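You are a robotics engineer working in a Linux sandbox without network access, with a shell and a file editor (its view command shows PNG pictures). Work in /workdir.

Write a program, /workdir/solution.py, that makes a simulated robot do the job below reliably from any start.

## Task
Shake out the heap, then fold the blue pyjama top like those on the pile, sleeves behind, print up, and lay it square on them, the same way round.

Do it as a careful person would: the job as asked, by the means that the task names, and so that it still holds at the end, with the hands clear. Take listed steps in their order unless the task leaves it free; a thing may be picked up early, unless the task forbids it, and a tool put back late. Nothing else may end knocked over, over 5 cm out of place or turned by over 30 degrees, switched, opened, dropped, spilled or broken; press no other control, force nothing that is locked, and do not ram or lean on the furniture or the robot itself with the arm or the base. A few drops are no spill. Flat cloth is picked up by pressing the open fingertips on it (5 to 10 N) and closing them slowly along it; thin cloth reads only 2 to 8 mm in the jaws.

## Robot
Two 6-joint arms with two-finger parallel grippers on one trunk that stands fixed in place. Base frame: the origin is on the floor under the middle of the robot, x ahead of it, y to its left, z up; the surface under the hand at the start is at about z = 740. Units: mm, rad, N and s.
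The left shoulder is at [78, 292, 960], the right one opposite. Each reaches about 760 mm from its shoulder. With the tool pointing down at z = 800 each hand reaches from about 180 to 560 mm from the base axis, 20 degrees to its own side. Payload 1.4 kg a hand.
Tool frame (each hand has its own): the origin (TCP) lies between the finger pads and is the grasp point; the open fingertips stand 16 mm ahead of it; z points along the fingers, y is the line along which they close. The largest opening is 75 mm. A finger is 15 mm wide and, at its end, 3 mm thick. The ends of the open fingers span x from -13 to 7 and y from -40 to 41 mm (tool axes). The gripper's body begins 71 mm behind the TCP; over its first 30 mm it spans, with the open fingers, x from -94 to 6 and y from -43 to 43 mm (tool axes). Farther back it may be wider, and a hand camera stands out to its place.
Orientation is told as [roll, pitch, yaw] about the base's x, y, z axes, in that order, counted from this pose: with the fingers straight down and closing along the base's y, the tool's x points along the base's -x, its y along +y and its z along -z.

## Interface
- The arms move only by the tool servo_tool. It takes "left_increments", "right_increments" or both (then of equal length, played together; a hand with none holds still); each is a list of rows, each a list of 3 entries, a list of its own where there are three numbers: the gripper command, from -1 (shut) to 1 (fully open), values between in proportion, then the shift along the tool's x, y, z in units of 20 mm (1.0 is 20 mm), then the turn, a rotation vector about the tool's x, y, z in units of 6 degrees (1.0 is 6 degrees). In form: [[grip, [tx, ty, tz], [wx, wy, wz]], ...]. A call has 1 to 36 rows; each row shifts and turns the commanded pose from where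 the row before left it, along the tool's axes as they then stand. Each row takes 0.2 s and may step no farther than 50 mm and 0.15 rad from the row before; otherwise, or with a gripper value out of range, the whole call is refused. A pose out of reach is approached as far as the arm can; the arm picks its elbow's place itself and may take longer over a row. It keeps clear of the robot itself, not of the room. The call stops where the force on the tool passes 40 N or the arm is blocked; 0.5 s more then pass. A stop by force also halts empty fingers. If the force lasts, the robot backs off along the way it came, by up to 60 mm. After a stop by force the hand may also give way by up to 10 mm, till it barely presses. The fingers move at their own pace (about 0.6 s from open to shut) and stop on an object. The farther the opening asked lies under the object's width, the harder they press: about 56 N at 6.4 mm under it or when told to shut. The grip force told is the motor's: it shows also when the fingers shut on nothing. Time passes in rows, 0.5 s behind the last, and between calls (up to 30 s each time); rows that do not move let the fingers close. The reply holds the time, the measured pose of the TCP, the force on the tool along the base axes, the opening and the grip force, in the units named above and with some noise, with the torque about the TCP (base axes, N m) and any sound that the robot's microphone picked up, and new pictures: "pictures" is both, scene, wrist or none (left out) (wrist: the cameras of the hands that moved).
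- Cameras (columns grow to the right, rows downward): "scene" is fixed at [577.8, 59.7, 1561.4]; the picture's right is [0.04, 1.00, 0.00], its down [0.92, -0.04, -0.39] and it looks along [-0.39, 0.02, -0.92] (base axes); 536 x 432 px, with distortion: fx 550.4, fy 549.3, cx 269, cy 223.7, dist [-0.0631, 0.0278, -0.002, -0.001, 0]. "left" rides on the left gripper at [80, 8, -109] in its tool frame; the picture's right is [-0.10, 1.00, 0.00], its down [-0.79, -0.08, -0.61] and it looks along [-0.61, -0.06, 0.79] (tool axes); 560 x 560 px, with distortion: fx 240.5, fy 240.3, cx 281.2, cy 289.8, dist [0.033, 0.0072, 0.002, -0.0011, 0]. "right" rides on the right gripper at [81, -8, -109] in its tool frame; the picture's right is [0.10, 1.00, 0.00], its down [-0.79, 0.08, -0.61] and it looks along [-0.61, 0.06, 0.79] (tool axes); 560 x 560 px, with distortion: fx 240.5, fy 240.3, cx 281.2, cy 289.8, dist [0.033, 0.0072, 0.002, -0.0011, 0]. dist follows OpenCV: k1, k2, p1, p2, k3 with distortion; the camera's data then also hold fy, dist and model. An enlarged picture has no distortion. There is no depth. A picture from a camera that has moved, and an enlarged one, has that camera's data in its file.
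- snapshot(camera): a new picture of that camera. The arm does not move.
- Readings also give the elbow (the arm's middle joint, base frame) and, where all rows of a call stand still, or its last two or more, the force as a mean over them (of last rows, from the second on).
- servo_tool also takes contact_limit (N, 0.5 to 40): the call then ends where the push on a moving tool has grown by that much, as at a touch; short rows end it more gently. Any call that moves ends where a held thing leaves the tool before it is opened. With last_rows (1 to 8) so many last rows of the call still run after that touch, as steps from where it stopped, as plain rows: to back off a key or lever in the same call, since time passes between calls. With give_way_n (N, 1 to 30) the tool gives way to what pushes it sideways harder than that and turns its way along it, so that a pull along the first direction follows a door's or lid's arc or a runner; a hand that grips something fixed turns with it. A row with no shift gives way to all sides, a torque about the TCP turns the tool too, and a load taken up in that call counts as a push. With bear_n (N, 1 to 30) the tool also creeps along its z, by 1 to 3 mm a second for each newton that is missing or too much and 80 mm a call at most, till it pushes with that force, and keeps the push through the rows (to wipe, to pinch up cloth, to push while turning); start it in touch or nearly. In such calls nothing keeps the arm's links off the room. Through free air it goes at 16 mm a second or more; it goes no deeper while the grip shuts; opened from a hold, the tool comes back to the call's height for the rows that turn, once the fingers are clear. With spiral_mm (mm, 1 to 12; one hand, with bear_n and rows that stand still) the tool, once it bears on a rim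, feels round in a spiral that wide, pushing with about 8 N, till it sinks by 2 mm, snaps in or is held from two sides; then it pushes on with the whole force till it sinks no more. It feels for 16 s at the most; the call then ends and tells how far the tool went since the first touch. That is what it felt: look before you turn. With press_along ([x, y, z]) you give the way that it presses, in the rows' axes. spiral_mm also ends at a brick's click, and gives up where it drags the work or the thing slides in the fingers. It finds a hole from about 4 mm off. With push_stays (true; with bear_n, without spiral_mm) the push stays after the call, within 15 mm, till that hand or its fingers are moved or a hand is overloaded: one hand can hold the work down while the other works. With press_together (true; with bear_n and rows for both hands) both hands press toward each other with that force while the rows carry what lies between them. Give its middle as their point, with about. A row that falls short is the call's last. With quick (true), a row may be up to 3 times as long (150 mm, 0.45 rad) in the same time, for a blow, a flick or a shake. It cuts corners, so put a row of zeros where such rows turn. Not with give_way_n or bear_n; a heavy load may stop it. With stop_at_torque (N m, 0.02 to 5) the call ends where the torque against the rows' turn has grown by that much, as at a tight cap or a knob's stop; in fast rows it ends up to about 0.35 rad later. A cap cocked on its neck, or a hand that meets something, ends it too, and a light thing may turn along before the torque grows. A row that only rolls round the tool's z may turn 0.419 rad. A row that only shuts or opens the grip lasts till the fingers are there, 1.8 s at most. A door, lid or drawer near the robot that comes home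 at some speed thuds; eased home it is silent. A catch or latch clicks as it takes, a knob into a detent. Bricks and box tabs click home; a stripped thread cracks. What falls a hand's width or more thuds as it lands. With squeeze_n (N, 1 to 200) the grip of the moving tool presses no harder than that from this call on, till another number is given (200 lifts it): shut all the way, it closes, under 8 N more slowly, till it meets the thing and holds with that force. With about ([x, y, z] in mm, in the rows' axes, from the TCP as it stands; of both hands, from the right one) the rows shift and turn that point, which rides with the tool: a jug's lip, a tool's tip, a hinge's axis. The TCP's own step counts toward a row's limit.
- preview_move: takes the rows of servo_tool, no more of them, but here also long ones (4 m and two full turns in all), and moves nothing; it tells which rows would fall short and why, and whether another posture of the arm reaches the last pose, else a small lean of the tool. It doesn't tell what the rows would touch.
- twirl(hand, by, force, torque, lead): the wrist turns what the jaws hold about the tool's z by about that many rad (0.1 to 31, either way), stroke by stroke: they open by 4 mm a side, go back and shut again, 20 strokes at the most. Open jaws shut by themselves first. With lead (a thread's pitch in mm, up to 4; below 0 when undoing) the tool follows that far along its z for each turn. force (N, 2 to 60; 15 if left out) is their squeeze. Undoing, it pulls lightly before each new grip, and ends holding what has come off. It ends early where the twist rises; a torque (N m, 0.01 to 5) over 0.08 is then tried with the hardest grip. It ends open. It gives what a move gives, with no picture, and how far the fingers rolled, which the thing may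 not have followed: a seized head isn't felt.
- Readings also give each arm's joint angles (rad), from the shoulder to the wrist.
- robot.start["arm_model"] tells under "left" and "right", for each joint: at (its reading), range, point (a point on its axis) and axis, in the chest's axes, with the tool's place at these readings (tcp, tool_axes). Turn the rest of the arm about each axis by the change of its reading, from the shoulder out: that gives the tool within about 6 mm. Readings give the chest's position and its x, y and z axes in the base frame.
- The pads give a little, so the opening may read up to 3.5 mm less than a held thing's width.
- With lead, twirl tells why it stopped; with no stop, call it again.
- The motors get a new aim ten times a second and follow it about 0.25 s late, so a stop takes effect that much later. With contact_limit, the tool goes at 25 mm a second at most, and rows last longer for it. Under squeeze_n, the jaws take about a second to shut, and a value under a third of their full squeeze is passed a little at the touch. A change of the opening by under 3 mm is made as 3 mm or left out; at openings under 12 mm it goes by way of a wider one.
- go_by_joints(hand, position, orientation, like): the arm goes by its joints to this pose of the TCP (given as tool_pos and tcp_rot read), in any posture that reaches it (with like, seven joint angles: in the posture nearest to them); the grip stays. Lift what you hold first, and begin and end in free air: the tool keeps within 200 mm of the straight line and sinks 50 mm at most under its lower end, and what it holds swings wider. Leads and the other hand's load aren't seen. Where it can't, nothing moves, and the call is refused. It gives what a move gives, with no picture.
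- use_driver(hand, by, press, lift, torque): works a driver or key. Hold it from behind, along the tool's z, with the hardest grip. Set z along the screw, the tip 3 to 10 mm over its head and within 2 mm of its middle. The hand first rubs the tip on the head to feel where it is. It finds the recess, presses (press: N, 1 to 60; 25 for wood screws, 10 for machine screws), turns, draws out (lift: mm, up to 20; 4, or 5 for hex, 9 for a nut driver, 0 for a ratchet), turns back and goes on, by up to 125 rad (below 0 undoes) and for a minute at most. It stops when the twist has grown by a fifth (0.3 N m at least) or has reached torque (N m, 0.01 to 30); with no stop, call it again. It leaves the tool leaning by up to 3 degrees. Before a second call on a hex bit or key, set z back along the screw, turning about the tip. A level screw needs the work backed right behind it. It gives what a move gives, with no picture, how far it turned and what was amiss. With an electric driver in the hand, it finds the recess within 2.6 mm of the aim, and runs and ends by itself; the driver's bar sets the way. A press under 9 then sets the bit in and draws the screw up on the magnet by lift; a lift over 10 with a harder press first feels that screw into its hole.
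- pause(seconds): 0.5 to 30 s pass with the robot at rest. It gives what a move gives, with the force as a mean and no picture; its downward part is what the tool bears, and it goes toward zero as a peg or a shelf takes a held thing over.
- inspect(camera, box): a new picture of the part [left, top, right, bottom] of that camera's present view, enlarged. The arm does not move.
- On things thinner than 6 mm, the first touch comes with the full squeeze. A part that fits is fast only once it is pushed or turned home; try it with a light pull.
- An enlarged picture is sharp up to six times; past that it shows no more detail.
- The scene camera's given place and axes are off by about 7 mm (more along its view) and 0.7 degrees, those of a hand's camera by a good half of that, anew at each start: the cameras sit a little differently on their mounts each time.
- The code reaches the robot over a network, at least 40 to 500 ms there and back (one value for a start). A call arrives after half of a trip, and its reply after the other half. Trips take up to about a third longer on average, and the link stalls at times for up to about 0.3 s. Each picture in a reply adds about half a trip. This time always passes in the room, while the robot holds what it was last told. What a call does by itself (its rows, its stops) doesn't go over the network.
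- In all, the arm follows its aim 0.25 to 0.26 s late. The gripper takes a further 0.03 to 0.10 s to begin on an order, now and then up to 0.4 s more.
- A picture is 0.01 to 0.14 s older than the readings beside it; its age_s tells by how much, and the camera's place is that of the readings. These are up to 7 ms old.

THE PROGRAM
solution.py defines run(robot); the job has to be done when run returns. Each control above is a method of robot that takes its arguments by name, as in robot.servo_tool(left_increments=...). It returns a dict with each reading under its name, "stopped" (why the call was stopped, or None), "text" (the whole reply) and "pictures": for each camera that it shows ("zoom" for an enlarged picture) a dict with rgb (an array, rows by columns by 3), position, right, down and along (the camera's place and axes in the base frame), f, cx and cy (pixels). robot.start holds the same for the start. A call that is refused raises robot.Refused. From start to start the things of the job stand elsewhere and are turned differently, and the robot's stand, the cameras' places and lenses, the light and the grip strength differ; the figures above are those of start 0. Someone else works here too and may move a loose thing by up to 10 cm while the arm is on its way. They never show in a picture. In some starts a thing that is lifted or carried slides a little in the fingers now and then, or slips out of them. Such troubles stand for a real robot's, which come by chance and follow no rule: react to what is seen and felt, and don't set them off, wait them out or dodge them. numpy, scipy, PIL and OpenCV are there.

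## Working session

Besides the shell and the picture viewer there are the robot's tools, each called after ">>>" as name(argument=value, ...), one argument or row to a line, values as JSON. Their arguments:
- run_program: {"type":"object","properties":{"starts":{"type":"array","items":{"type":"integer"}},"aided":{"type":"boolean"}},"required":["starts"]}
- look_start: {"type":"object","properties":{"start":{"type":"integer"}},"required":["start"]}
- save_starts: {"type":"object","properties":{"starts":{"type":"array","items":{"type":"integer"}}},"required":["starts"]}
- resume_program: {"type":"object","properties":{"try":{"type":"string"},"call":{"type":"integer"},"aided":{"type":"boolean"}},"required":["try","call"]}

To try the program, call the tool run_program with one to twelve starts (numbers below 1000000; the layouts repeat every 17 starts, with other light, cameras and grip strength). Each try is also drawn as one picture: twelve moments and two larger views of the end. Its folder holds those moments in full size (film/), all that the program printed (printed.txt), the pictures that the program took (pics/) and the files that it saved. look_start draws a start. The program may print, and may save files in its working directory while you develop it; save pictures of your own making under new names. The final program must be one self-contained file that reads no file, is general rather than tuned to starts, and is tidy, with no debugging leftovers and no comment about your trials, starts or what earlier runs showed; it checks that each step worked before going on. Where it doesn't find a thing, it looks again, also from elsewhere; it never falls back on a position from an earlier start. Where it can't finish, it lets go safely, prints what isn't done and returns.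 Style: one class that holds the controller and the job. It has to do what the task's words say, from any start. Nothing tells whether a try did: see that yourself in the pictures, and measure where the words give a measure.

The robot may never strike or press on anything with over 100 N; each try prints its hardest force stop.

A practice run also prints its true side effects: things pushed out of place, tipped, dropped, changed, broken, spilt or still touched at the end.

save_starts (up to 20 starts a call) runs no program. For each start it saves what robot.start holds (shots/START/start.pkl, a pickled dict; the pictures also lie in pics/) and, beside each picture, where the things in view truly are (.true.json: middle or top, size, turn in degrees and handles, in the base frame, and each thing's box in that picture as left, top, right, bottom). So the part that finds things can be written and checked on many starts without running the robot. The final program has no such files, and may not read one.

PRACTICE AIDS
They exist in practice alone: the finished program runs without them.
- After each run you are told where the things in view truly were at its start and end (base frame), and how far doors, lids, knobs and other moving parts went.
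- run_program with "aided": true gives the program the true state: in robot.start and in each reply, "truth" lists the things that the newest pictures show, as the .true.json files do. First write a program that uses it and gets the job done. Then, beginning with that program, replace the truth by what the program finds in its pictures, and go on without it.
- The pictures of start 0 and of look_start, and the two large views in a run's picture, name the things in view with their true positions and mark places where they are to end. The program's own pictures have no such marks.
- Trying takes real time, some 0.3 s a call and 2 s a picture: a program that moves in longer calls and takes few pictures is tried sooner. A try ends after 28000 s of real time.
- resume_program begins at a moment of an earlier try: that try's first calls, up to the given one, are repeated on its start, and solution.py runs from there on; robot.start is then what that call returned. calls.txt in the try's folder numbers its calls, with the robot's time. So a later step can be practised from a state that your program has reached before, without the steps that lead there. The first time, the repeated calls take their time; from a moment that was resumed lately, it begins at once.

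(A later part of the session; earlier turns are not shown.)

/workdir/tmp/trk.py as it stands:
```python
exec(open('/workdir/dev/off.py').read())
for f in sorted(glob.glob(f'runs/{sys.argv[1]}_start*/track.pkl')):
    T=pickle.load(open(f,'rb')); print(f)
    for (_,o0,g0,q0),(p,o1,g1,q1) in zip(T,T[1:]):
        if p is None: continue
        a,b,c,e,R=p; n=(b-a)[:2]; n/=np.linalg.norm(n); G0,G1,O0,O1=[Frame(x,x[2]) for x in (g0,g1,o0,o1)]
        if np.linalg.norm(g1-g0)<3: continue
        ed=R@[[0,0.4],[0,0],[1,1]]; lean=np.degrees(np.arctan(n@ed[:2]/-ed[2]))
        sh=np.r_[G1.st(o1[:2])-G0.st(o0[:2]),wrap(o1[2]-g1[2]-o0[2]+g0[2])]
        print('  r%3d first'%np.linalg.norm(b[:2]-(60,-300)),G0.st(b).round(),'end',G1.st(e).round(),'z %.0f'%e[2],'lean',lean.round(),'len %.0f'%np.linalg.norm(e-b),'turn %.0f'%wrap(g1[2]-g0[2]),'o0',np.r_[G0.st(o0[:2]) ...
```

```bash
cd /workdir && python3 tmp/trk.py 026; for s in 3 4 5 8; do echo == $s; grep -h heights runs/026_start$s/log.txt | tr '\n' ' '; echo; done; for s in 4 5 8; do grep -B4 -A3 'stopped' runs/026_start$s/log.txt | sed 's/ (the readings are from after the stop); the commanded pose is now the measured one//; s/(right hand): the force on the tool passed its limit//' | cut -c1-150; done; grep -h 'out of reach' runs/026*/log.txt | cut -c1-250; grep EXC runs/026*/log.txt | cut -c1-200
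```

```text
runs/026_start1/track.pkl
  r379 first [-124.   25.] end [-127.   23.] z 755 lean [37. 22.] len 126 turn 4 o0 [ 6. -6.  2.] shear [-4. -1.  1.] 
  r449 first [-101.   80.] end [-101.   75.] z 755 lean [27. 37.] len 124 turn 35 o0 [ 2. -7.  3.] shear [-7. -0.  0.] ***
  r524 first [59. 96.] end [43. 88.] z 763 lean [28. 27.] len 153 turn -20 o0 [-5. -7.  3.] shear [1. 7. 0.] ***
  r512 first [ 69. 103.] end [44. 89.] z 750 lean [29. 29.] len 162 turn -25 o0 [-4. -0.  3.] shear [ 6. -2.  1.] ***
  r390 first [-17.  92.] end [-37.  91.] z 751 lean [29. 25.] len 125 turn 27 o0 [ 3. -2.  4.] shear [-5.  9.  0.] ***
  r360 first [ -3. 105.] end [-27.  80.] z 759 lean [38. 20.] len 161 turn 16 o0 [-3.  7.  4.] shear [ -2. -10.   0.] ***
  r394 first [-39.  89.] end [-41.  89.] z 756 lean [38. 16.] len 91 turn 20 o0 [-5. -4.  4.] shear [4. 9. 0.] ***
  r538 first [106.  42.] end [107.  36.] z 754 lean [21. 27.] len 17 turn 2 o0 [-1.  5.  4.] shear [1. 0. 0.] 
runs/026_start10/track.pkl
  r440 first [-120.   48.] end [-96.  26.] z 763 lean [40. 29.] len 159 turn -1 o0 [ 4. -0.  2.] shear [14. -4.  0.] ***
  r371 first [-106.  -28.] end [-98. -29.] z 762 lean [44. 27.] len 93 turn 14 o0 [19. -5.  2.] shear [2. 1. 0.] 
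  r547 first [ 99. -85.] end [101. -77.] z 765 lean [40. 24.] len 126 turn 31 o0 [21. -3.  2.] shear [-2.  2.  3.] 
  r528 first [-15. 103.] end [-21.  67.] z 762 lean [36. 31.] len 159 turn 15 o0 [18. -1.  5.] shear [  6. -17.   8.] ***
  r517 first [ 0. 84.] end [-11.  84.] z 765 lean [42. 28.] len 100 turn 0 o0 [ 25. -18.  13.] shear [1. 1. 1.] 
runs/026_start11/track.pkl
  r380 first [-104.   18.] end [-87.  -7.] z 759 lean [35. 23.] len 89 turn 4 o0 [10.  3.  2.] shear [ 4. -1.  0.] 
  r450 first [105. -91.] end [123. -79.] z 754 lean [34. 23.] len 92 turn 18 o0 [14.  2.  2.] shear [-1.  2.  6.] ***
  r452 first [-83.  84.] end [-92.  69.] z 760 lean [27. 38.] len 83 turn 18 o0 [13.  4.  8.] shear [-3.  2.  0.] 
  r513 first [ 33. 100.] end [18. 78.] z 760 lean [29. 28.] len 153 turn 6 o0 [10.  6.  8.] shear [ -0. -11.   1.] ***
  r411 first [-8. 87.] end [-12.  78.] z 757 lean [34. 24.] len 88 turn 11 o0 [ 9. -5.  9.] shear [-0. -5.  1.] 
  r409 first [-8. 82.] end [-13.  71.] z 762 lean [38. 21.] len 91 turn 4 o0 [  9. -10.  10.] shear [-2. -1.  0.] 
  r381 first [-97.  65.] end [-101.   62.] z 764 lean [39. 19.] len 27 turn 6 o0 [  7. -11.  10.] shear [-1. -3.  0.] 
runs/026_start14/track.pkl
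  r466 first [-119.   82.] end [-113.   38.] z 754 lean [26. 19.] len 159 turn -13 o0 [-3. 11.  1.] shear [-6. -9.  0.] ***
  r433 first [-123.   36.] end [-92.   8.] z 764 lean [30. 17.] len 156 turn -3 o0 [-9.  2.  1.] shear [23. -5.  0.] ***
  r426 first [-103.    5.] end [-88.  -2.] z 766 lean [31. 16.] len 90 turn 0 o0 [15. -3.  1.] shear [ 5. -2.  1.] 
  r535 first [ 102. -110.] end [123. -55.] z 759 lean [32. 19.] len 90 turn 10 o0 [19. -5.  2.] shear [-8. 26. 14.] ***
  r568 first [ 97. -66.] end [132. -30.] z 763 lean [24.  9.] len 126 turn 17 o0 [11. 20. 16.] shear [-1. 11.  9.] ***
  r518 first [-53. 101.] end [-30.  82.] z 757 lean [22. 21.] len 158 turn 16 o0 [10. 31. 25.] shear [ 13. -15.  -2.] ***
  r602 first [ 53. 126.] end [ 66. 105.] z 761 lean [27. 13.] len 40 turn -4 o0 [23. 16. 23.] shear [ -1. -14.  -7.] ***
runs/026_start16/track.pkl
  r283 first [-108.  -87.] end [-99. -88.] z 758 lean [38. 21.] len 91 turn 19 o0 [ 4. -4.  2.] shear [-2.  2.  1.] 
  r443 first [-92.  81.] end [-92.  78.] z 758 lean [26. 39.] len 85 turn 23 o0 [ 2. -2.  3.] shear [0. 1. 0.] 
  r530 first [75. 91.] end [61. 72.] z 761 lean [28. 32.] len 157 turn -20 o0 [ 3. -1.  3.] shear [ -6. -12.  -2.] ***
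  r438 first [38. 78.] end [41. 83.] z 758 lean [28. 31.] len 148 turn -4 o0 [ -4. -13.   1.] shear [3. 5. 0.] 
  r339 first [21. 82.] end [-2. 77.] z 753 lean [33. 24.] len 160 turn 15 o0 [-1. -9.  1.] shear [-3. -4.  0.] 
  r350 first [69. 78.] end [54. 80.] z 752 lean [36. 23.] len 59 turn -11 o0 [ -3. -13.   1.] shear [1. 7. 0.] ***
  r373 first [71. 80.] end [59. 87.] z 753 lean [35. 23.] len 38 turn -9 o0 [-2. -6.  1.] shear [1. 6. 1.] ***
runs/026_start2/track.pkl
  r432 first [-120.   53.] end [-113.   40.] z 752 lean [31. 25.] len 90 turn -4 o0 [ 6. -6.  3.] shear [-1.  1.  0.] 
  r425 first [-121.   55.] end [-111.   48.] z 749 lean [30. 25.] len 15 turn -1 o0 [ 6. -5.  2.] shear [0. 0. 1.] 
  r430 first [-120.   55.] end [-111.   47.] z 748 lean [30. 25.] len 16 turn -1 o0 [ 5. -5.  2.] shear [0. 0. 1.] 
  r431 first [-120.   55.] end [-111.   46.] z 748 lean [30. 25.] len 16 turn -1 o0 [ 5. -4.  2.] shear [-0. -1.  1.] 
  r433 first [-121.   55.] end [-111.   45.] z 748 lean [30. 25.] len 16 turn -1 o0 [ 6. -5.  2.] shear [-1.  0.  1.] 
  r422 first [-121.   41.] end [-112.   36.] z 749 lean [30. 25.] len 15 turn 0 o0 [ 5. -5.  3.] shear [ 0.  1. -1.] 
  r393 first [-119.   13.] end [-115.    8.] z 749 lean [30. 25.] len 15 turn 0 o0 [ 6. -4.  2.] shear [0. 0. 0.] 
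  r439 first [-120.   57.] end [-109.   49.] z 747 lean [30. 25.] len 17 turn 0 o0 [ 5. -4.  2.] shear [ 1. -0.  0.] 
runs/026_start3/track.pkl
  r385 first [-111.   25.] end [-91.   6.] z 762 lean [36. 23.] len 122 turn 4 o0 [4. 3. 3.] shear [12. -2.  0.] ***
  r456 first [105. -91.] end [126. -59.] z 755 lean [33. 24.] len 91 turn 14 o0 [15.  0.  3.] shear [-2. 10. 12.] ***
  r474 first [-45.  90.] end [-33.  87.] z 757 lean [25. 46.] len 59 turn 15 o0 [13. 11. 15.] shear [ 0. -3. -1.] 
  r525 first [ 54. 112.] end [36. 93.] z 756 lean [28. 31.] len 159 turn -14 o0 [14.  8. 14.] shear [ -2. -11.   0.] ***
  r467 first [ 52. 105.] end [48. 97.] z 750 lean [27. 33.] len 14 turn -1 o0 [11. -3. 14.] shear [1. 1. 0.] 
runs/026_start4/track.pkl
  r454 first [-112.   76.] end [-86.  53.] z 761 lean [27. 18.] len 154 turn -7 o0 [ 3. -0.  3.] shear [ 10. -10.  -3.] ***
  r422 first [-108.   43.] end [-87.  35.] z 763 lean [30. 17.] len 164 turn 2 o0 [ 14. -10.   0.] shear [3. 0. 0.] 
  r494 first [ 96. -99.] end [123. -53.] z 753 lean [29. 19.] len 90 turn 11 o0 [ 17. -10.   0.] shear [-5. 22. 14.] ***
  r458 first [-101.   90.] end [-110.   65.] z 745 lean [21. 31.] len 38 turn 3 o0 [11. 12. 14.] shear [ 5. -2.  0.] 
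  r496 first [-48.  99.] end [-46.  89.] z 748 lean [22. 27.] len 93 turn 26 o0 [16. 10. 14.] shear [ 0. -4.  0.] 
  r561 first [ 73. 122.] end [64. 98.] z 750 lean [21. 22.] len 58 turn -5 o0 [16.  6. 14.] shear [ -3. -12.  -2.] ***
runs/026_start5/track.pkl
  r480 first [110.  27.] end [102.  18.] z 755 lean [28. 36.] len 124 turn -8 o0 [4. 1. 3.] shear [-10.  -7.  -1.] ***
  r441 first [-130.   36.] end [-129.   31.] z 743 lean [29. 28.] len 15 turn 0 o0 [-7. -7.  2.] shear [-2.  1.  0.] 
  r434 first [-128.   35.] end [-120.   -1.] z 751 lean [28. 27.] len 161 turn 5 o0 [-8. -5.  2.] shear [2. 2. 0.] 
  r374 first [-130.   26.] end [-106.    9.] z 760 lean [35. 23.] len 124 turn 4 o0 [-6. -3.  2.] shear [17.  1.  2.] ***
  r428 first [ 92. -85.] end [112. -58.] z 751 lean [34. 24.] len 90 turn 16 o0 [11. -2.  4.] shear [0. 6. 7.] ***
  r459 first [-53.  99.] end [-47. 100.] z 750 lean [28. 32.] len 160 turn 45 o0 [11.  4. 11.] shear [-5.  4. -1.] 
  r475 first [ 73. 124.] end [57. 96.] z 758 lean [33. 24.] len 124 turn -20 o0 [ 6.  8. 10.] shear [ -3. -21.  -2.] ***
  r406 first [-13.  91.] end [-13.  94.] z 757 lean [35. 23.] len 126 turn 8 o0 [  3. -13.   8.] shear [-2.  7.  1.] ***
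runs/026_start6/track.pkl
  r288 first [-115.  -36.] end [-98. -45.] z 759 lean [43. 27.] len 95 turn 16 o0 [12. 19. -5.] shear [ 3. -3.  2.] 
  r448 first [-74. 118.] end [-85.  99.] z 752 lean [32. 45.] len 96 turn 21 o0 [15. 16. -3.] shear [-2. -1.  6.] ***
  r485 first [ 35. 117.] end [ 25. 100.] z 755 lean [34. 34.] len 122 turn 6 o0 [13. 15.  3.] shear [-1. -9.  0.] ***
runs/026_start7/track.pkl
  r362 first [100. -86.] end [ 93. -68.] z 758 lean [39. 20.] len 41 turn 4 o0 [18.  3.  2.] shear [-6. 11.  3.] ***
  r313 first [-101.  -68.] end [-101.  -81.] z 758 lean [37. 22.] len 92 turn 21 o0 [12. 14.  5.] shear [ -3. -12.   0.] ***
  r489 first [ 97. -84.] end [124. -44.] z 751 lean [33. 24.] len 127 turn 22 o0 [8. 2. 5.] shear [ 3. 16.  8.] ***
  r536 first [112. -55.] end [126. -47.] z 756 lean [28. 27.] len 126 turn 11 o0 [11. 18. 13.] shear [ 3. -1.  0.] 
  r492 first [  4. 114.] end [ -5. 106.] z 755 lean [27. 41.] len 160 turn -20 o0 [14. 17. 13.] shear [ 2. -8. -1.] ***
  r489 first [ 60. 118.] end [ 59. 137.] z 758 lean [28. 36.] len 165 turn -20 o0 [16.  9. 12.] shear [-3. -5. -1.] ***
  r263 first [-58.  94.] end [-38.  97.] z 750 lean [29. 29.] len 160 turn 23 o0 [13.  4. 11.] shear [4. 8. 0.] ***
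  r365 first [111. 110.] end [72. 83.] z 759 lean [23. 41.] len 152 turn 3 o0 [17. 11. 11.] shear [-25. -31.   4.] ***
  r294 first [93. 43.] end [118.  26.] z 758 lean [27. 38.] len 124 turn -5 o0 [ -8. -20.  15.] shear [-1.  1.  0.] 
runs/026_start8/track.pkl
  r297 first [-117.  -84.] end [-105.  -89.] z 758 lean [38. 21.] len 91 turn 20 o0 [ 5. -1.  2.] shear [ 1. -4.  1.] 
  r449 first [-95.  76.] end [-111.   89.] z 755 lean [27. 38.] len 92 turn 26 o0 [ 6. -5.  3.] shear [-6. 11. -1.] ***
  r477 first [-4. 97.] end [-14. 103.] z 746 lean [30. 25.] len 38 turn 3 o0 [0. 5. 2.] shear [ 0. -0.  0.] 
  r485 first [15. 96.] end [-5. 87.] z 751 lean [30. 25.] len 125 turn 9 o0 [0. 5. 2.] shear [-3. -6.  0.] ***
  r402 first [-41.  92.] end [-46.  93.] z 754 lean [37. 22.] len 90 turn 19 o0 [-2. -1.  2.] shear [4. 5. 1.] 
== 3
heights [2, -2, -6, 2, 6, 8, 8] heights [4, -2, 2, 4, 2, 2] heights [2, 1, 2, 2, 2] heights [5, 0, 0, -2, -7, 0, 3, 5, 5] heights [5, -1, 1, -2] 
== 4
heights [3, -7, -4, 0, 4, 7, 9, 9, 8] heights [6, 2, 4, 5, 7, 7, 8, 8] heights [4, 1, 2, 1, -1, 0] heights [6, 0, 2] heights [9, -3, -2, -2, -5, -4] heights [9, 0, -2, -2, -3] 
== 5
heights [5, 3, 4, 4, 3, 3, 2] heights [7, 2] heights [7, -3, -8, -2, 2, 1, 1, 0, 0] heights [2, -3, -4, 2, 4, 7, 6] heights [4, -2, 3, 5, -2, -2] heights [6, -6, -1, -1, 0, 0, -2, -4, -1] heights [5, -1, -10, -4, 2, 5, 5] heights [4, 1, 2, 3, 3, 3, 3] 
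== 8
heights [2, -2, 0, 2, 2, 2] heights [4, 0, -4, -7, 2, 2] heights [5, -1, 0] heights [3, 0, -7, -6, -1, 0, 0] heights [-1, -1, -6, -4, -1, -1] 
t 102.4 real 162  | r [ 534 -337  769] e[3 0 8] F[5 0 1] g0.0
t 103.4 real 163  | r [ 523 -352  767] e[4 2 6] F[-11   0   2] g0.0
t 104.4 real 164  | r [ 509 -369  763] e[4 2 4] F[-7  0  0] g0.0
t 105.4 real 166  | r [ 485 -385  764] e[8 5 6] F[-3  2  1] g0.0
t 106.4 real 167 ['stopped in row 3  at 40 N'] | r [ 457 -402  762] e[22 19 -1] F[-4 -1  1] g0.0
heights [6, 0, 2]
t 107.9 real 168  | r [ 491 -365  860] e[ 2 -3 -7] F[7 0 0] g0.0
t 109.9 real 170  | r [ 404 -487 1038] e[ 4 -4 -2] F[ 2 -1  0] g74.5
t 74.7 real 140  | r [403  -6 856] e[-3 -2  6] F[-2 -2  0] g0.0
t 76.4 real 145  | r [403  -6 768] e[ 1  3 11] F[1 0 2] g0.0
t 77.6 real 151  | r [410 -24 767] e[2 1 7] F[0 2 1] g0.0
t 78.8 real 157  | r [416 -43 762] e[1 3 7] F[0 0 2] g0.0
t 80.0 real 164 ['stopped in row 2  at 40 N'] | r [413 -70 761] e[-1 18 -3] F[-1 -1  0] g0.0
heights [7, 2]
t 81.6 real 174  | r [402 -32 857] e[ 3  0 -7] F[10 10  1] g0.0
t 84.4 real 179  | r [ 384 -328 1015] e[ 6 -4 -3] F[5 0 2] g74.9
t 97.9 real 164  | r [ 531 -214  768] e[ 1 -1  9] F[-6 -3  2] g0.0
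t 98.9 real 165  | r [ 532 -234  765] e[2 4 5] F[-12  -4   2] g0.0
t 99.9 real 166  | r [ 531 -255  762] e[1 2 3] F[-6 -2  0] g0.0
t 100.9 real 168  | r [ 521 -279  762] e[4 7 3] F[9 4 1] g0.0
t 102.0 real 169 ['stopped in row 2  at 40 N'] | r [ 508 -306  762] e[ 7 20 -2] F[-9 -2  1] g0.0
heights [5, -1, 0]
t 103.4 real 170  | r [ 514 -264  861] e[ -1   1 -11] F[ 4  1 -2] g0.0
t 105.8 real 174  | r [ 402 -475 1029] e[-1 -2 -7] F[ 4 -2  2] g74.9
t 186.2 real 282 ["right hand out of reach, approached as far as the arm can: row 7 (row 7: the arm would meet the robot's body; short by 1.0 mm and 0.052 rad)"] | r [ 115 -539  767] e[ 3  3 -1] F[ 0 -1  0] g0.0
t 199.4 real 297 ["right hand out of reach, approached as far as the arm can: row 7 (row 7: the arm would meet the robot's body; short by 3.0 mm and 0.14 rad)"] | r [ 124 -557  766] e[ 3 -1  1] F[ 3 -2 -1] g0.0
t 213.7 real 313 ["right hand out of reach, approached as far as the arm can: row 9 (row 9: the arm would meet the robot's body; short by 1.0 mm and 0.07 rad)"] | r [ 114 -540  767] e[4 1 1] F[-1 -1  1] g0.0
t 226.8 real 326 ["right hand out of reach, approached as far as the arm can: row 7 (row 7: the arm would meet the robot's body; short by 4.0 mm and 0.14 rad)"] | r [ 124 -558  766] e[2 3 0] F[ 1 -1  0] g0.0
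t 239.8 real 339 ["right hand out of reach, approached as far as the arm can: row 7 (row 7: the arm would meet the robot's body; short by 3.0 mm and 0.122 rad)"] | r [ 123 -558  766] e[4 3 0] F[ 2 -2 -1] g0.0
t 253.3 real 352 ["right hand out of reach, approached as far as the arm can: row 7 (row 7: the arm would meet the robot's body; short by 1.0 mm and 0.07 rad)"] | r [ 114 -542  767] e[4 2 0] F[ 0 -2 -1] g0.0
t 267.0 real 365 ["right hand out of reach, approached as far as the arm can: row 7 (row 7: the arm would meet the robot's body; short by 2.0 mm and 0.087 rad)"] | r [ 114 -542  767] e[4 0 1] F[ 2 -2 -1] g0.0
t 280.4 real 380 ["right hand out of reach, approached as far as the arm can: row 7 (row 7: the arm would meet the robot's body; short by 2.0 mm and 0.087 rad)"] | r [ 113 -541  767] e[3 3 0] F[ 1 -2  0] g0.0
t 293.8 real 391 ["right hand out of reach, approached as far as the arm can: row 8 (row 8: the arm would meet the robot's body; short by 3.0 mm and 0.122 rad)"] | r [ 125 -556  766] e[4 1 4] F[ 1 -2  0] g0.0
runs/026_start16/log.txt:EXC Unfinished('the pile is 89 mm and 13 degrees from where it lay') [('run', 1339), ('work', 1346), ('return_pile', 1123)]
runs/026_start2/log.txt:EXC Unfinished('the pile is 426 mm and 8 degrees from where it lay') [('run', 1339), ('work', 1346), ('return_pile', 1123)]
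```

```bash
cd /workdir; ls dev; wc -l dev/[a-z]_*.py; cat dev/a_geom.py dev/b_arm.py
```

```text
a_geom.py
b_arm.py
base.py
c_eye.py
d_map.py
e_hand.py
exp10.py
exp11.py
f_room.py
fake.py
fitcal.py
fitcal2.py
fitcal3.py
fitgap.py
g_pile.py
h_job.py
kin.py
manh.py
mk.sh
off.py
probe3.py
push1.py
sfm.py
show.py
st.py
stage.py
vis.py
z_dev.py
  232 dev/a_geom.py
  178 dev/b_arm.py
  164 dev/c_eye.py
   95 dev/d_map.py
  132 dev/e_hand.py
  157 dev/f_room.py
  165 dev/g_pile.py
  165 dev/h_job.py
   53 dev/z_dev.py
 1341 total
"""Shakes out a crumpled pyjama top, folds it and lays it on the pile of folded ones.

Units are mm, degrees and N, in the robot's base frame. A pose is (position, rotation matrix) of a
hand's TCP. On the garment, s runs from the collar to the hem and t across it from its middle.
"""
import itertools

import cv2
import numpy as np
from scipy import ndimage
from scipy.optimize import least_squares
from scipy.spatial.transform import Rotation

HANDS = ("left", "right")
TABLE_Z = 740.0
PILE_Z = 782.0
PILE_HALF = np.array([114.5, 94.5])
PILE_GYRATION = 95.0  # of its friction on the table
PRESS = lambda give: 36
PUSH_LEAN, PUSH_Z, PUSH_STEP = 14, 751, 16
DRAW_STEP = 22
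MOON = np.array([165.0, -10.0])  # (s, t) of the middle of the print's moon
# The print as discs (s and t from there, radius): the moon, the bite out of it, and the stars.
PRINT_DISCS = [(-8.8, 11.2, 39.8), (-24.1, 30.3, 33.1), (-27, 37, 8), (-32, -46, 5), (10, 67, 5), (38, -31, 5), (42, 41, 5)]
# Poses (radius, azimuth, z, tilt, spin) of the left and right hand from which the room is first seen.
SURVEY = [((330, 8, 1030, 12, 30), (330, -10, 1030, 12, -30)), ((380, -35, 1060, 23, -30), (320, -55, 1060, 15, 30)),
          ((220, -25, 1110, 32), (220, 25, 1110, 32))]
# Ways (s, height, tilt) along which the hands lay the top down: by its cuffs, by its hem, and by its middle.
CUFF_LAY = [(660, 350, 60), (640, 295, 55), (545, 185, 40), (430, 75, 20), (345, 15, 5)]
HEM_LAY = [(715, 455, 70), (690, 415, 65), (600, 320, 55), (500, 215, 45), (400, 110, 30), (312, 14, 10)]
HALF_LAY = [(290, 250, 45), (260, 205, 45), (150, 140, 35), (50, 55, 25), (10, 12, 20)]
PILE_LAY = [(-70, 305, 30), (5, 250, 35), (103, 196, 45), (73, 194, 45), (-27, 98, 35), (-67, 34, 45), (-79, 16, 45)]
CUFF_INSETS, CUFF_CLOSING, CUFF_OPENING, CUFF_SPIN = [(-10, 0), (12, -12)], 48, 30, 30
HEM_INSET, HEM_CLOSING, HEM_OPENING, HEM_TAUT = (8, 20), 90, 35, 10
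HALF_LENGTH, MID_SKEW, MID_INSET, MID_OPENING, MID_TAUT = 217, 2.0, 20, 44, 15
SIDE_FOLD, SHOULDER_INSET, FOLD_INSET, LINE_OPENING, LINE_TAUT, LAY_FORWARD, OFFSET_GAIN = 94, 20, 18, 44, 15, 6, 1.0
UP = np.array([0.0, 0.0, 1.0])
FINGERS_DOWN = np.diag([-1.0, 1.0, -1.0])
FINGERTIPS = np.array([-3.0, 0.0, 16.0])
FINGER_SLANTS = np.array([[22.0, 12.0], [22.0, -12.0], [0.0, 15.0], [0.0, -15.0]])  # of the shut fingers' edges, about y and x
OPEN_TIP = np.array([5.1, 39.6, 16.0])
CAMERA = np.array([80.0, 0.0, -109.0])
WRIST_TO_TCP = np.array([44.0, 0.0, 166.3])
ARM_BASE = {"left": np.array([60.0, 300.0, 960.0]), "right": np.array([60.0, -300.0, 960.0])}
SHOULDER, UPPER_ARM, FOREARM, FOREARM_BEND, WRIST = 20.0, 264.0, 252.24, 0.24018, 73.9
JOINT_MIN = np.array([-2.58, -1.535, 0.6, -1.535, 0.035, -2.059])
JOINT_MAX = np.array([2.58, 2.059, 3.054, 1.535, 3.106, 2.059])
ARM_STIFFNESS = 65000.0  # N/mm downward, times the square of the reach
PLATFORM = np.array([262.0, 494.0, 935.0])
# Spheres that wrap an arm: link (upper arm, forearm, wrist, tool), x and z on it, radius, and how far the centre
# stays from the platform and from the table.
SPHERE_LINK, SPHERE_X, SPHERE_Z, SPHERE_RADIUS, PLATFORM_GAP, TABLE_GAP = np.array([
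    [0, 190, 0, 40, 0, 0], [0, 266, 0, 55, 0, 0], [1, 68, 43, 52, 50, 50], [1, 122, 34, 38, 50, 50],
    [1, 184, 12, 33, 45, 50], [1, 256, 0, 42, 50, 60], [2, 0, -78, 38, 22, 60], [2, 50, -82, 35, 22, 40],
    [2, 90, -88, 29, 22, 40], [3, -44, -130, 42, 22, 60], [3, -44, -90, 52, 22, 55], [3, -28, -55, 42, 22, 38],
    [3, -10, -25, 26, 22, 15], [3, 0, 0, 20, 22, -99], [3, 25, -115, 18, 22, 25], [3, 80, -109, 22, 22, 26]]).T


def turn(axis, degrees):
    """Rotation matrix about the x (0), y (1) or z (2) axis."""
    c, s = np.cos(np.radians(degrees)), np.sin(np.radians(degrees))
    i, j = (axis + 1) % 3, (axis + 2) % 3
    matrix = np.eye(3)
    matrix[i, i], matrix[i, j], matrix[j, i], matrix[j, j] = c, -s, s, c
    return matrix


def from_rotvec(vector):
    return Rotation.from_rotvec(vector).as_matrix()


def to_rotvec(matrix):
    return Rotation.from_matrix(matrix).as_rotvec()


def unit(degrees):
    return np.stack([np.cos(np.radians(degrees)), np.sin(np.radians(degrees))], axis=-1)


def bearing(vector):
    return np.degrees(np.arctan2(np.asarray(vector)[..., 1], np.asarray(vector)[..., 0]))


def wrap(degrees, period=360.0):
    return (degrees + period / 2) % period - period / 2


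def at_height(xy, z):
    return np.array([xy[0], xy[1], z], float)


def attitude(heading, tilt, spin=0.0):
    """Fingers that lean by tilt toward the heading; at no spin they close across the heading."""
    return turn(2, heading) @ turn(1, -tilt) @ turn(2, spin) @ FINGERS_DOWN


def joints_for(hand, pose):
    """Joint angles (rad) that give a pose; where the arm is too short, the elbow's lies far beyond its range."""
    position, rotation = pose[:2]
    wrist = position - rotation @ WRIST_TO_TCP - ARM_BASE[hand]
    pan = np.arctan2(wrist[1], wrist[0])
    into_plane = turn(2, -np.degrees(pan))
    fingers, wrist = into_plane @ rotation[:, 2], into_plane @ wrist
    side, pitch = np.arcsin(np.clip(fingers[1], -1, 1)), np.arctan2(fingers[0], -fingers[2])
    u, v = wrist[0] - SHOULDER - WRIST * np.sin(pitch), wrist[2] + WRIST * np.cos(pitch)
    span = np.hypot(u, v)
    cosine = (UPPER_ARM ** 2 + span ** 2 - FOREARM ** 2) / (2 * UPPER_ARM * span)
    upper = np.arctan2(v, u) + np.arccos(np.clip(cosine, -1, 1))
    fore = np.arctan2(v - UPPER_ARM * np.sin(upper), u - UPPER_ARM * np.cos(upper)) - FOREARM_BEND
    lacking = max(span - UPPER_ARM - FOREARM, 0) / 50
    roll = (turn(1, -np.degrees(pitch)) @ turn(0, np.degrees(side))).T @ into_plane @ rotation @ FINGERS_DOWN
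    return np.array([pan, np.pi / 2 - upper, upper - fore - lacking, np.pi / 2 + fore - pitch, np.pi / 2 + side,
                     np.arctan2(roll[1, 0], roll[0, 0])])


def pose_for(hand, joints):
    upper = np.pi / 2 - joints[1]
    fore = upper - joints[2] + FOREARM_BEND
    pitch = np.pi - joints[1] - joints[2] - joints[3]
    wrist = np.array([SHOULDER + UPPER_ARM * np.cos(upper) + FOREARM * np.cos(fore) + WRIST * np.sin(pitch), 0.0,
                      UPPER_ARM * np.sin(upper) + FOREARM * np.sin(fore) - WRIST * np.cos(pitch)])
    pan = turn(2, np.degrees(joints[0]))
    rotation = (pan @ turn(1, -np.degrees(pitch)) @ turn(0, np.degrees(joints[4]) - 90)
                @ turn(2, np.degrees(joints[5])) @ FINGERS_DOWN)
    return ARM_BASE[hand] + pan @ wrist + rotation @ WRIST_TO_TCP, rotation


def spheres(hand, pose, joints):
    """Centres of the spheres that wrap an arm."""
    upper = np.pi / 2 - joints[1]
    slopes = np.exp(1j * np.array([upper, upper - joints[2] + FOREARM_BEND, np.pi - joints[1:4].sum()]))
    starts = SHOULDER + np.cumsum([0, UPPER_ARM * slopes[0], FOREARM * slopes[1]])
    on_arm = SPHERE_LINK < 3
    link = SPHERE_LINK[on_arm]
    flat = starts[link] + slopes[link] * (SPHERE_X + 1j * SPHERE_Z)[on_arm]
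    arm = ARM_BASE[hand] + np.array([flat.real * np.cos(joints[0]), flat.real * np.sin(joints[0]), flat.imag]).T
    return np.vstack([arm, pose[0] + np.array([SPHERE_X, SPHERE_Z]).T[~on_arm] @ pose[1][:, ::2].T])


def sphere_gaps(left, right):
    return np.linalg.norm(left[:, None] - right, axis=2) - SPHERE_RADIUS[:, None] - SPHERE_RADIUS


def gap_between(poses):
    """The free space between the two arms at {hand: pose}."""
    return float(sphere_gaps(*(spheres(hand, poses[hand], joints_for(hand, poses[hand])) for hand in HANDS)).min())


def tips_of(pose):
    return pose[0] + pose[1] @ FINGERTIPS


def on_tips(point, rotation):
    """The pose whose lowest fingertip edge is at a point."""
    return np.array(point, float) - rotation @ FINGERTIPS + UP * 9 * abs(rotation[2, 0]), rotation


def raised(pose, height):
    return pose[0] + UP * height, pose[1]


def backed(pose, distance):
    return pose[0] - distance * pose[1][:, 2], pose[1]


def azimuth(hand, point):
    return bearing(np.asarray(point)[..., :2] - ARM_BASE[hand][:2])


def radial_pose(hand, radius, azimuth, z, tilt, spin=0.0):
    return at_height(ARM_BASE[hand][:2] + radius * unit(azimuth), z), attitude(azimuth, tilt, spin)


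def off_platform(xy):
    """How far points lie beside the robot's platform, seen from above."""
    beyond = np.abs(xy) - PLATFORM[:2]
    return np.linalg.norm(np.maximum(beyond, 0), axis=-1) + np.minimum(beyond.max(axis=-1), 0)


def print_pattern():
    """Weights, on cells of 2 mm round the moon's middle, of where the print lies."""
    cells = np.moveaxis(np.mgrid[-80:81:2, -80:81:2], 0, -1)
    outer, inner, *stars = (np.clip((radius - np.linalg.norm(cells - (s, t), axis=2)) / 3 + 0.5, 0, 1)
                            for s, t, radius in PRINT_DISCS)
    pattern = np.maximum(outer - inner, 0) + 1.5 * sum(stars)
    return (pattern / pattern.sum()).astype(np.float32)


def box_pattern(half):
    """Weights, on cells of 2 mm, of a rectangle's rim: positive inside its edges and negative outside."""
    outside = (np.abs(np.moveaxis(np.mgrid[-180:181:2, -180:181:2], 0, -1)) - half).max(axis=2)
    pattern = -np.tanh(outside / 3) * (np.abs(outside) < 26)
    return (pattern / np.abs(pattern).sum()).astype(np.float32)


class Unfinished(Exception):
    """The job cannot go on; the message tells why."""


class Setback(Exception):
    """A step did not work, and the top has to be spread out anew; the message tells why."""


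class Frame:
    """Plane coordinates (s, t) with their origin and the heading of s in the base frame, and a grid on them."""

    def __init__(self, origin, heading, s_range=(-400, 400), t_range=(-400, 400), cell=2.0):
        self.origin, self.heading, self.cell = np.array(origin[:2], float), heading, cell
        self.s, self.t = np.arange(*s_range, cell), np.arange(*t_range, cell)
        self.shape = len(self.s), len(self.t)

    def xy(self, s, t):
        return self.origin + np.multiply.outer(s, unit(self.heading)) + np.multiply.outer(t, unit(self.heading + 90))

    def st(self, xy):
        return (np.asarray(xy)[..., :2] - self.origin) @ np.array([unit(self.heading), unit(self.heading + 90)]).T

    def moved(self, s, t, degrees=0.0):
        return Frame(self.xy(s, t), self.heading + degrees)

    def grid(self, s_range, t_range, cell=2.0):
        return Frame(self.origin, self.heading, s_range, t_range, cell)

    def points(self, z):
        return np.dstack([self.xy(*np.meshgrid(self.s, self.t, indexing="ij")), np.full(self.shape, z)])

    def cells(self, mask):
        """The (s, t) of a mask's cells."""
        return np.c_[self.s[rows], self.t[columns]]




class TopFolder:
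    """The controller of both arms and their cameras, and the folding job."""

    def __init__(self, robot):
        self.robot = robot
        self.reply = robot.start
        self.wrist_error = {hand: np.zeros(6) for hand in HANDS}
        self.mount_error = {hand: np.zeros(3) for hand in HANDS}
        self.seat_error = {hand: np.zeros(3) for hand in HANDS}
        self.opening = {hand: float(self.reply[hand + "_finger_gap"]) for hand in HANDS}
        self.sent = {hand: self.read_pose(hand) for hand in HANDS}
        self.white = {}
        self.room_yaw = None
        self.table = None
        self.home = self.pile = None
        self.spread_at = self.halve_at = self.pile_at = None

    # ------------------------------------------------------------------ postures

    def read_pose(self, hand):
        rotation = Rotation.from_euler("xyz", self.reply[hand + "_tcp_rot"]).as_matrix() @ FINGERS_DOWN
        return np.array(self.reply[hand + "_tool_pos"], float), rotation

    def shifted(self, hand, pose, sign):
        """Turns a pose as read into the true one (sign 1), or a true one into its reading (sign -1)."""
        joints = joints_for(hand, pose)
        return pose_for(hand, joints + sign * self.wrist_error[hand]) if joints[2] > FOREARM_BEND else pose[:2]

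    def pose(self, hand):
        return self.shifted(hand, self.read_pose(hand), 1)

    def aim(self, hand):
        return self.shifted(hand, self.sent[hand], 1)

    def strains(self, poses, floor=TABLE_Z):
        """By how much poses (about mm) pass the margins kept from the joints' ends, the platform and the table.

        The second result tells how far the two arms come inside the margin between them.
        """
        own, centres = [], {}
        for hand, pose in poses.items():
            joints = joints_for(hand, pose)
            centres[hand] = spheres(hand, pose, joints)
            joints = joints - self.wrist_error[hand]
            beyond = np.abs(centres[hand][:, :2]) - PLATFORM[:2]
            clear = np.sqrt((np.maximum(beyond, 0) ** 2).sum(axis=1) + (centres[hand][:, 2] - PLATFORM[2]) ** 2)
            clear += 0.6 * np.clip(beyond.max(axis=1), -60, 0)
            own += [(0.1 - np.minimum(joints - JOINT_MIN, JOINT_MAX - joints)) * 120, PLATFORM_GAP - clear,
                    TABLE_GAP + floor - centres[hand][:, 2]]
        mutual = 45 - sphere_gaps(centres["left"], centres["right"]).min(axis=1) if len(poses) == 2 else np.zeros(1)
        return np.maximum(np.concatenate(own), 0), np.maximum(mutual, 0)

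    def arranged(self, points, wishes, guesses=None, twist=15.0, lean=25.0, level=1.0, floor=TABLE_Z, rises=(0,)):
        """Poses with the fingertips at points that fit the arms, turned as near to the wished rotations as can be.

        twist and lean tell by how many degrees they may readily differ; level, how far (sine) the closing line may
        slope. Gives the cost and the poses; the cost is infinite where they do not fit.
        """
        hands, guesses = list(points), guesses or wishes

        def poses_of(values):
            return {hand: on_tips(points[hand], from_rotvec(values[3 * index:][:3]) @ guesses[hand])
                    for index, hand in enumerate(hands)}

        def misfit(values):
            poses = poses_of(values)
            parts = [values / 1.2]
            for rise in rises:
                own, mutual = self.strains({hand: raised(pose, rise) for hand, pose in poses.items()}, floor)
                parts += [own, mutual / 8]
            for hand, (_, rotation) in poses.items():
                turned = wrap(bearing(rotation[:, 1]) - bearing(wishes[hand][:, 1]))
                parts += [[turned / twist, rotation[2, 1] / level], (rotation - wishes[hand])[:, 2] / np.radians(lean)]
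            return np.concatenate(parts)

        fit = least_squares(misfit, np.zeros(3 * len(hands)), x_scale=0.3, ftol=1e-3, xtol=1e-3, max_nfev=40)
        poses = poses_of(fit.x)
        own, mutual = self.strains(poses, floor)
        return (fit.cost if own.max() < 7 and mutual.max() < 38 else np.inf), poses

    def eased(self, hand, pose):
        """The pose, leant and turned as far as the arm needs to fit."""
        if self.strains({hand: pose})[0].max() < 7:
            return pose
        point = tips_of(pose) - UP * 9 * abs(pose[1][2, 0])
        cost, poses = self.arranged({hand: point}, {hand: pose[1]})
        if np.isinf(cost):
            raise Unfinished("a place is out of the %s arm's reach" % hand)
        return poses[hand]

    # ------------------------------------------------------------------ moves

    def play(self, paths, **options):
        """Plays lists of (position, rotation, opening), one entry a row; tells whether all of it was done."""
        count = len(next(iter(paths.values())))
        if count > 36:
            return (self.play({hand: path[:count // 2] for hand, path in paths.items()}, **options)
                    and self.play({hand: path[count // 2:] for hand, path in paths.items()}, **options))
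        ends, rows = {}, {}
        for hand, path in paths.items():
            position, rotation = self.sent[hand]
            rows[hand + "_increments"] = steps = []
            for entry in path:
                next_position, next_rotation = self.shifted(hand, entry, -1)
                steps.append([float(np.clip(entry[2] / 37.5 - 1, -1, 1)),
                              (rotation.T @ (next_position - position) / 20).tolist(),
                              (to_rotvec(rotation.T @ next_rotation) / np.radians(6)).tolist()])
                position, rotation = next_position, next_rotation
            ends[hand] = position, rotation
        self.reply = self.robot.servo_tool(**rows, **options)
        done = not self.reply["stopped"] and "out of reach" not in self.reply["text"]
        for hand, path in paths.items():
            self.sent[hand] = ends[hand] if done else self.read_pose(hand)
            self.opening[hand] = path[-1][2]
        return done

    @staticmethod
    def between(hand, start, end, count, by_joints):
        shares = np.arange(1, count + 1) / count
        if by_joints:
            first, last = joints_for(hand, start), joints_for(hand, end)
            return [pose_for(hand, first + (last - first) * share) for share in shares]
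        twist = to_rotvec(start[1].T @ end[1])
        return [(start[0] + (end[0] - start[0]) * share, start[1] @ from_rotvec(twist * share)) for share in shares]

    def rows_through(self, ways, step, by_joints=False, max_turn=0.135):
        """Cuts equally long lists of poses into rows that the hands can play together."""
        paths = {hand: [] for hand in ways}
        here = {hand: self.aim(hand) for hand in ways}
        for index in range(len(next(iter(ways.values())))):
            count = 1
            while True:
                legs = {hand: self.between(hand, here[hand], ways[hand][index], count, by_joints) for hand in ways}
                need = max(max(np.linalg.norm(b[0] - a[0]) / step, np.linalg.norm(to_rotvec(a[1].T @ b[1])) / max_turn)
                           for hand, leg in legs.items() for a, b in zip([here[hand]] + leg, leg))
                if need <= 1:
                    break
                if count > 100:
                    raise Unfinished("there is no smooth way to a pose")
                count = max(count + 1, int(count * need))
            for hand, leg in legs.items():
                paths[hand] += [pose + (self.opening[hand],) for pose in leg]
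                here[hand] = leg[-1]
        return paths

    def move(self, ways, step=45.0, by_joints=False, settle=0, **options):
        """Moves hands through poses ({hand: pose or list of poses}), then rests for some rows."""
        ways = {hand: [self.eased(hand, pose) for pose in (way if isinstance(way, list) else [way])]
                for hand, way in ways.items()}
        paths = self.rows_through(ways, step, by_joints, 0.4 if options.get("quick") else 0.135)
        return self.play({hand: path + path[-1:] * settle for hand, path in paths.items()}, **options)

    def least_gap(self, paths):
        """The least free space between the arms along paths; a hand that has none stands still."""
        count = len(next(iter(paths.values())))
        return min(gap_between({hand: paths[hand][row] if hand in paths else self.aim(hand) for hand in HANDS})
                   for row in range(count))

    def travel(self, poses, **options):
        """Moves free hands to poses by their joints: together, or one after the other where that is safer."""
        ways = {hand: [self.eased(hand, pose)] for hand, pose in poses.items()}
        if len(poses) == 2:
            plans = [ways] + [{hand: (way if hand == first else [self.aim(hand)]) + way for hand, way in ways.items()}
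                              for first in HANDS]
            ways = max(plans, key=lambda plan: min(self.least_gap(self.rows_through(plan, 45, True)), 45) // 5)
        return self.move(ways, by_joints=True, settle=1, **options)

    def jaws(self, hands, opening):
        return self.play({hand: [self.aim(hand) + (opening,)] for hand in hands})

    def holds(self, hand):
        return self.opening[hand] == 0 and 0.7 < self.reply[hand + "_finger_gap"] < 20

    def park(self, hand):
        self.travel({hand: radial_pose(hand, 230, 0, 1090, 25)})
```

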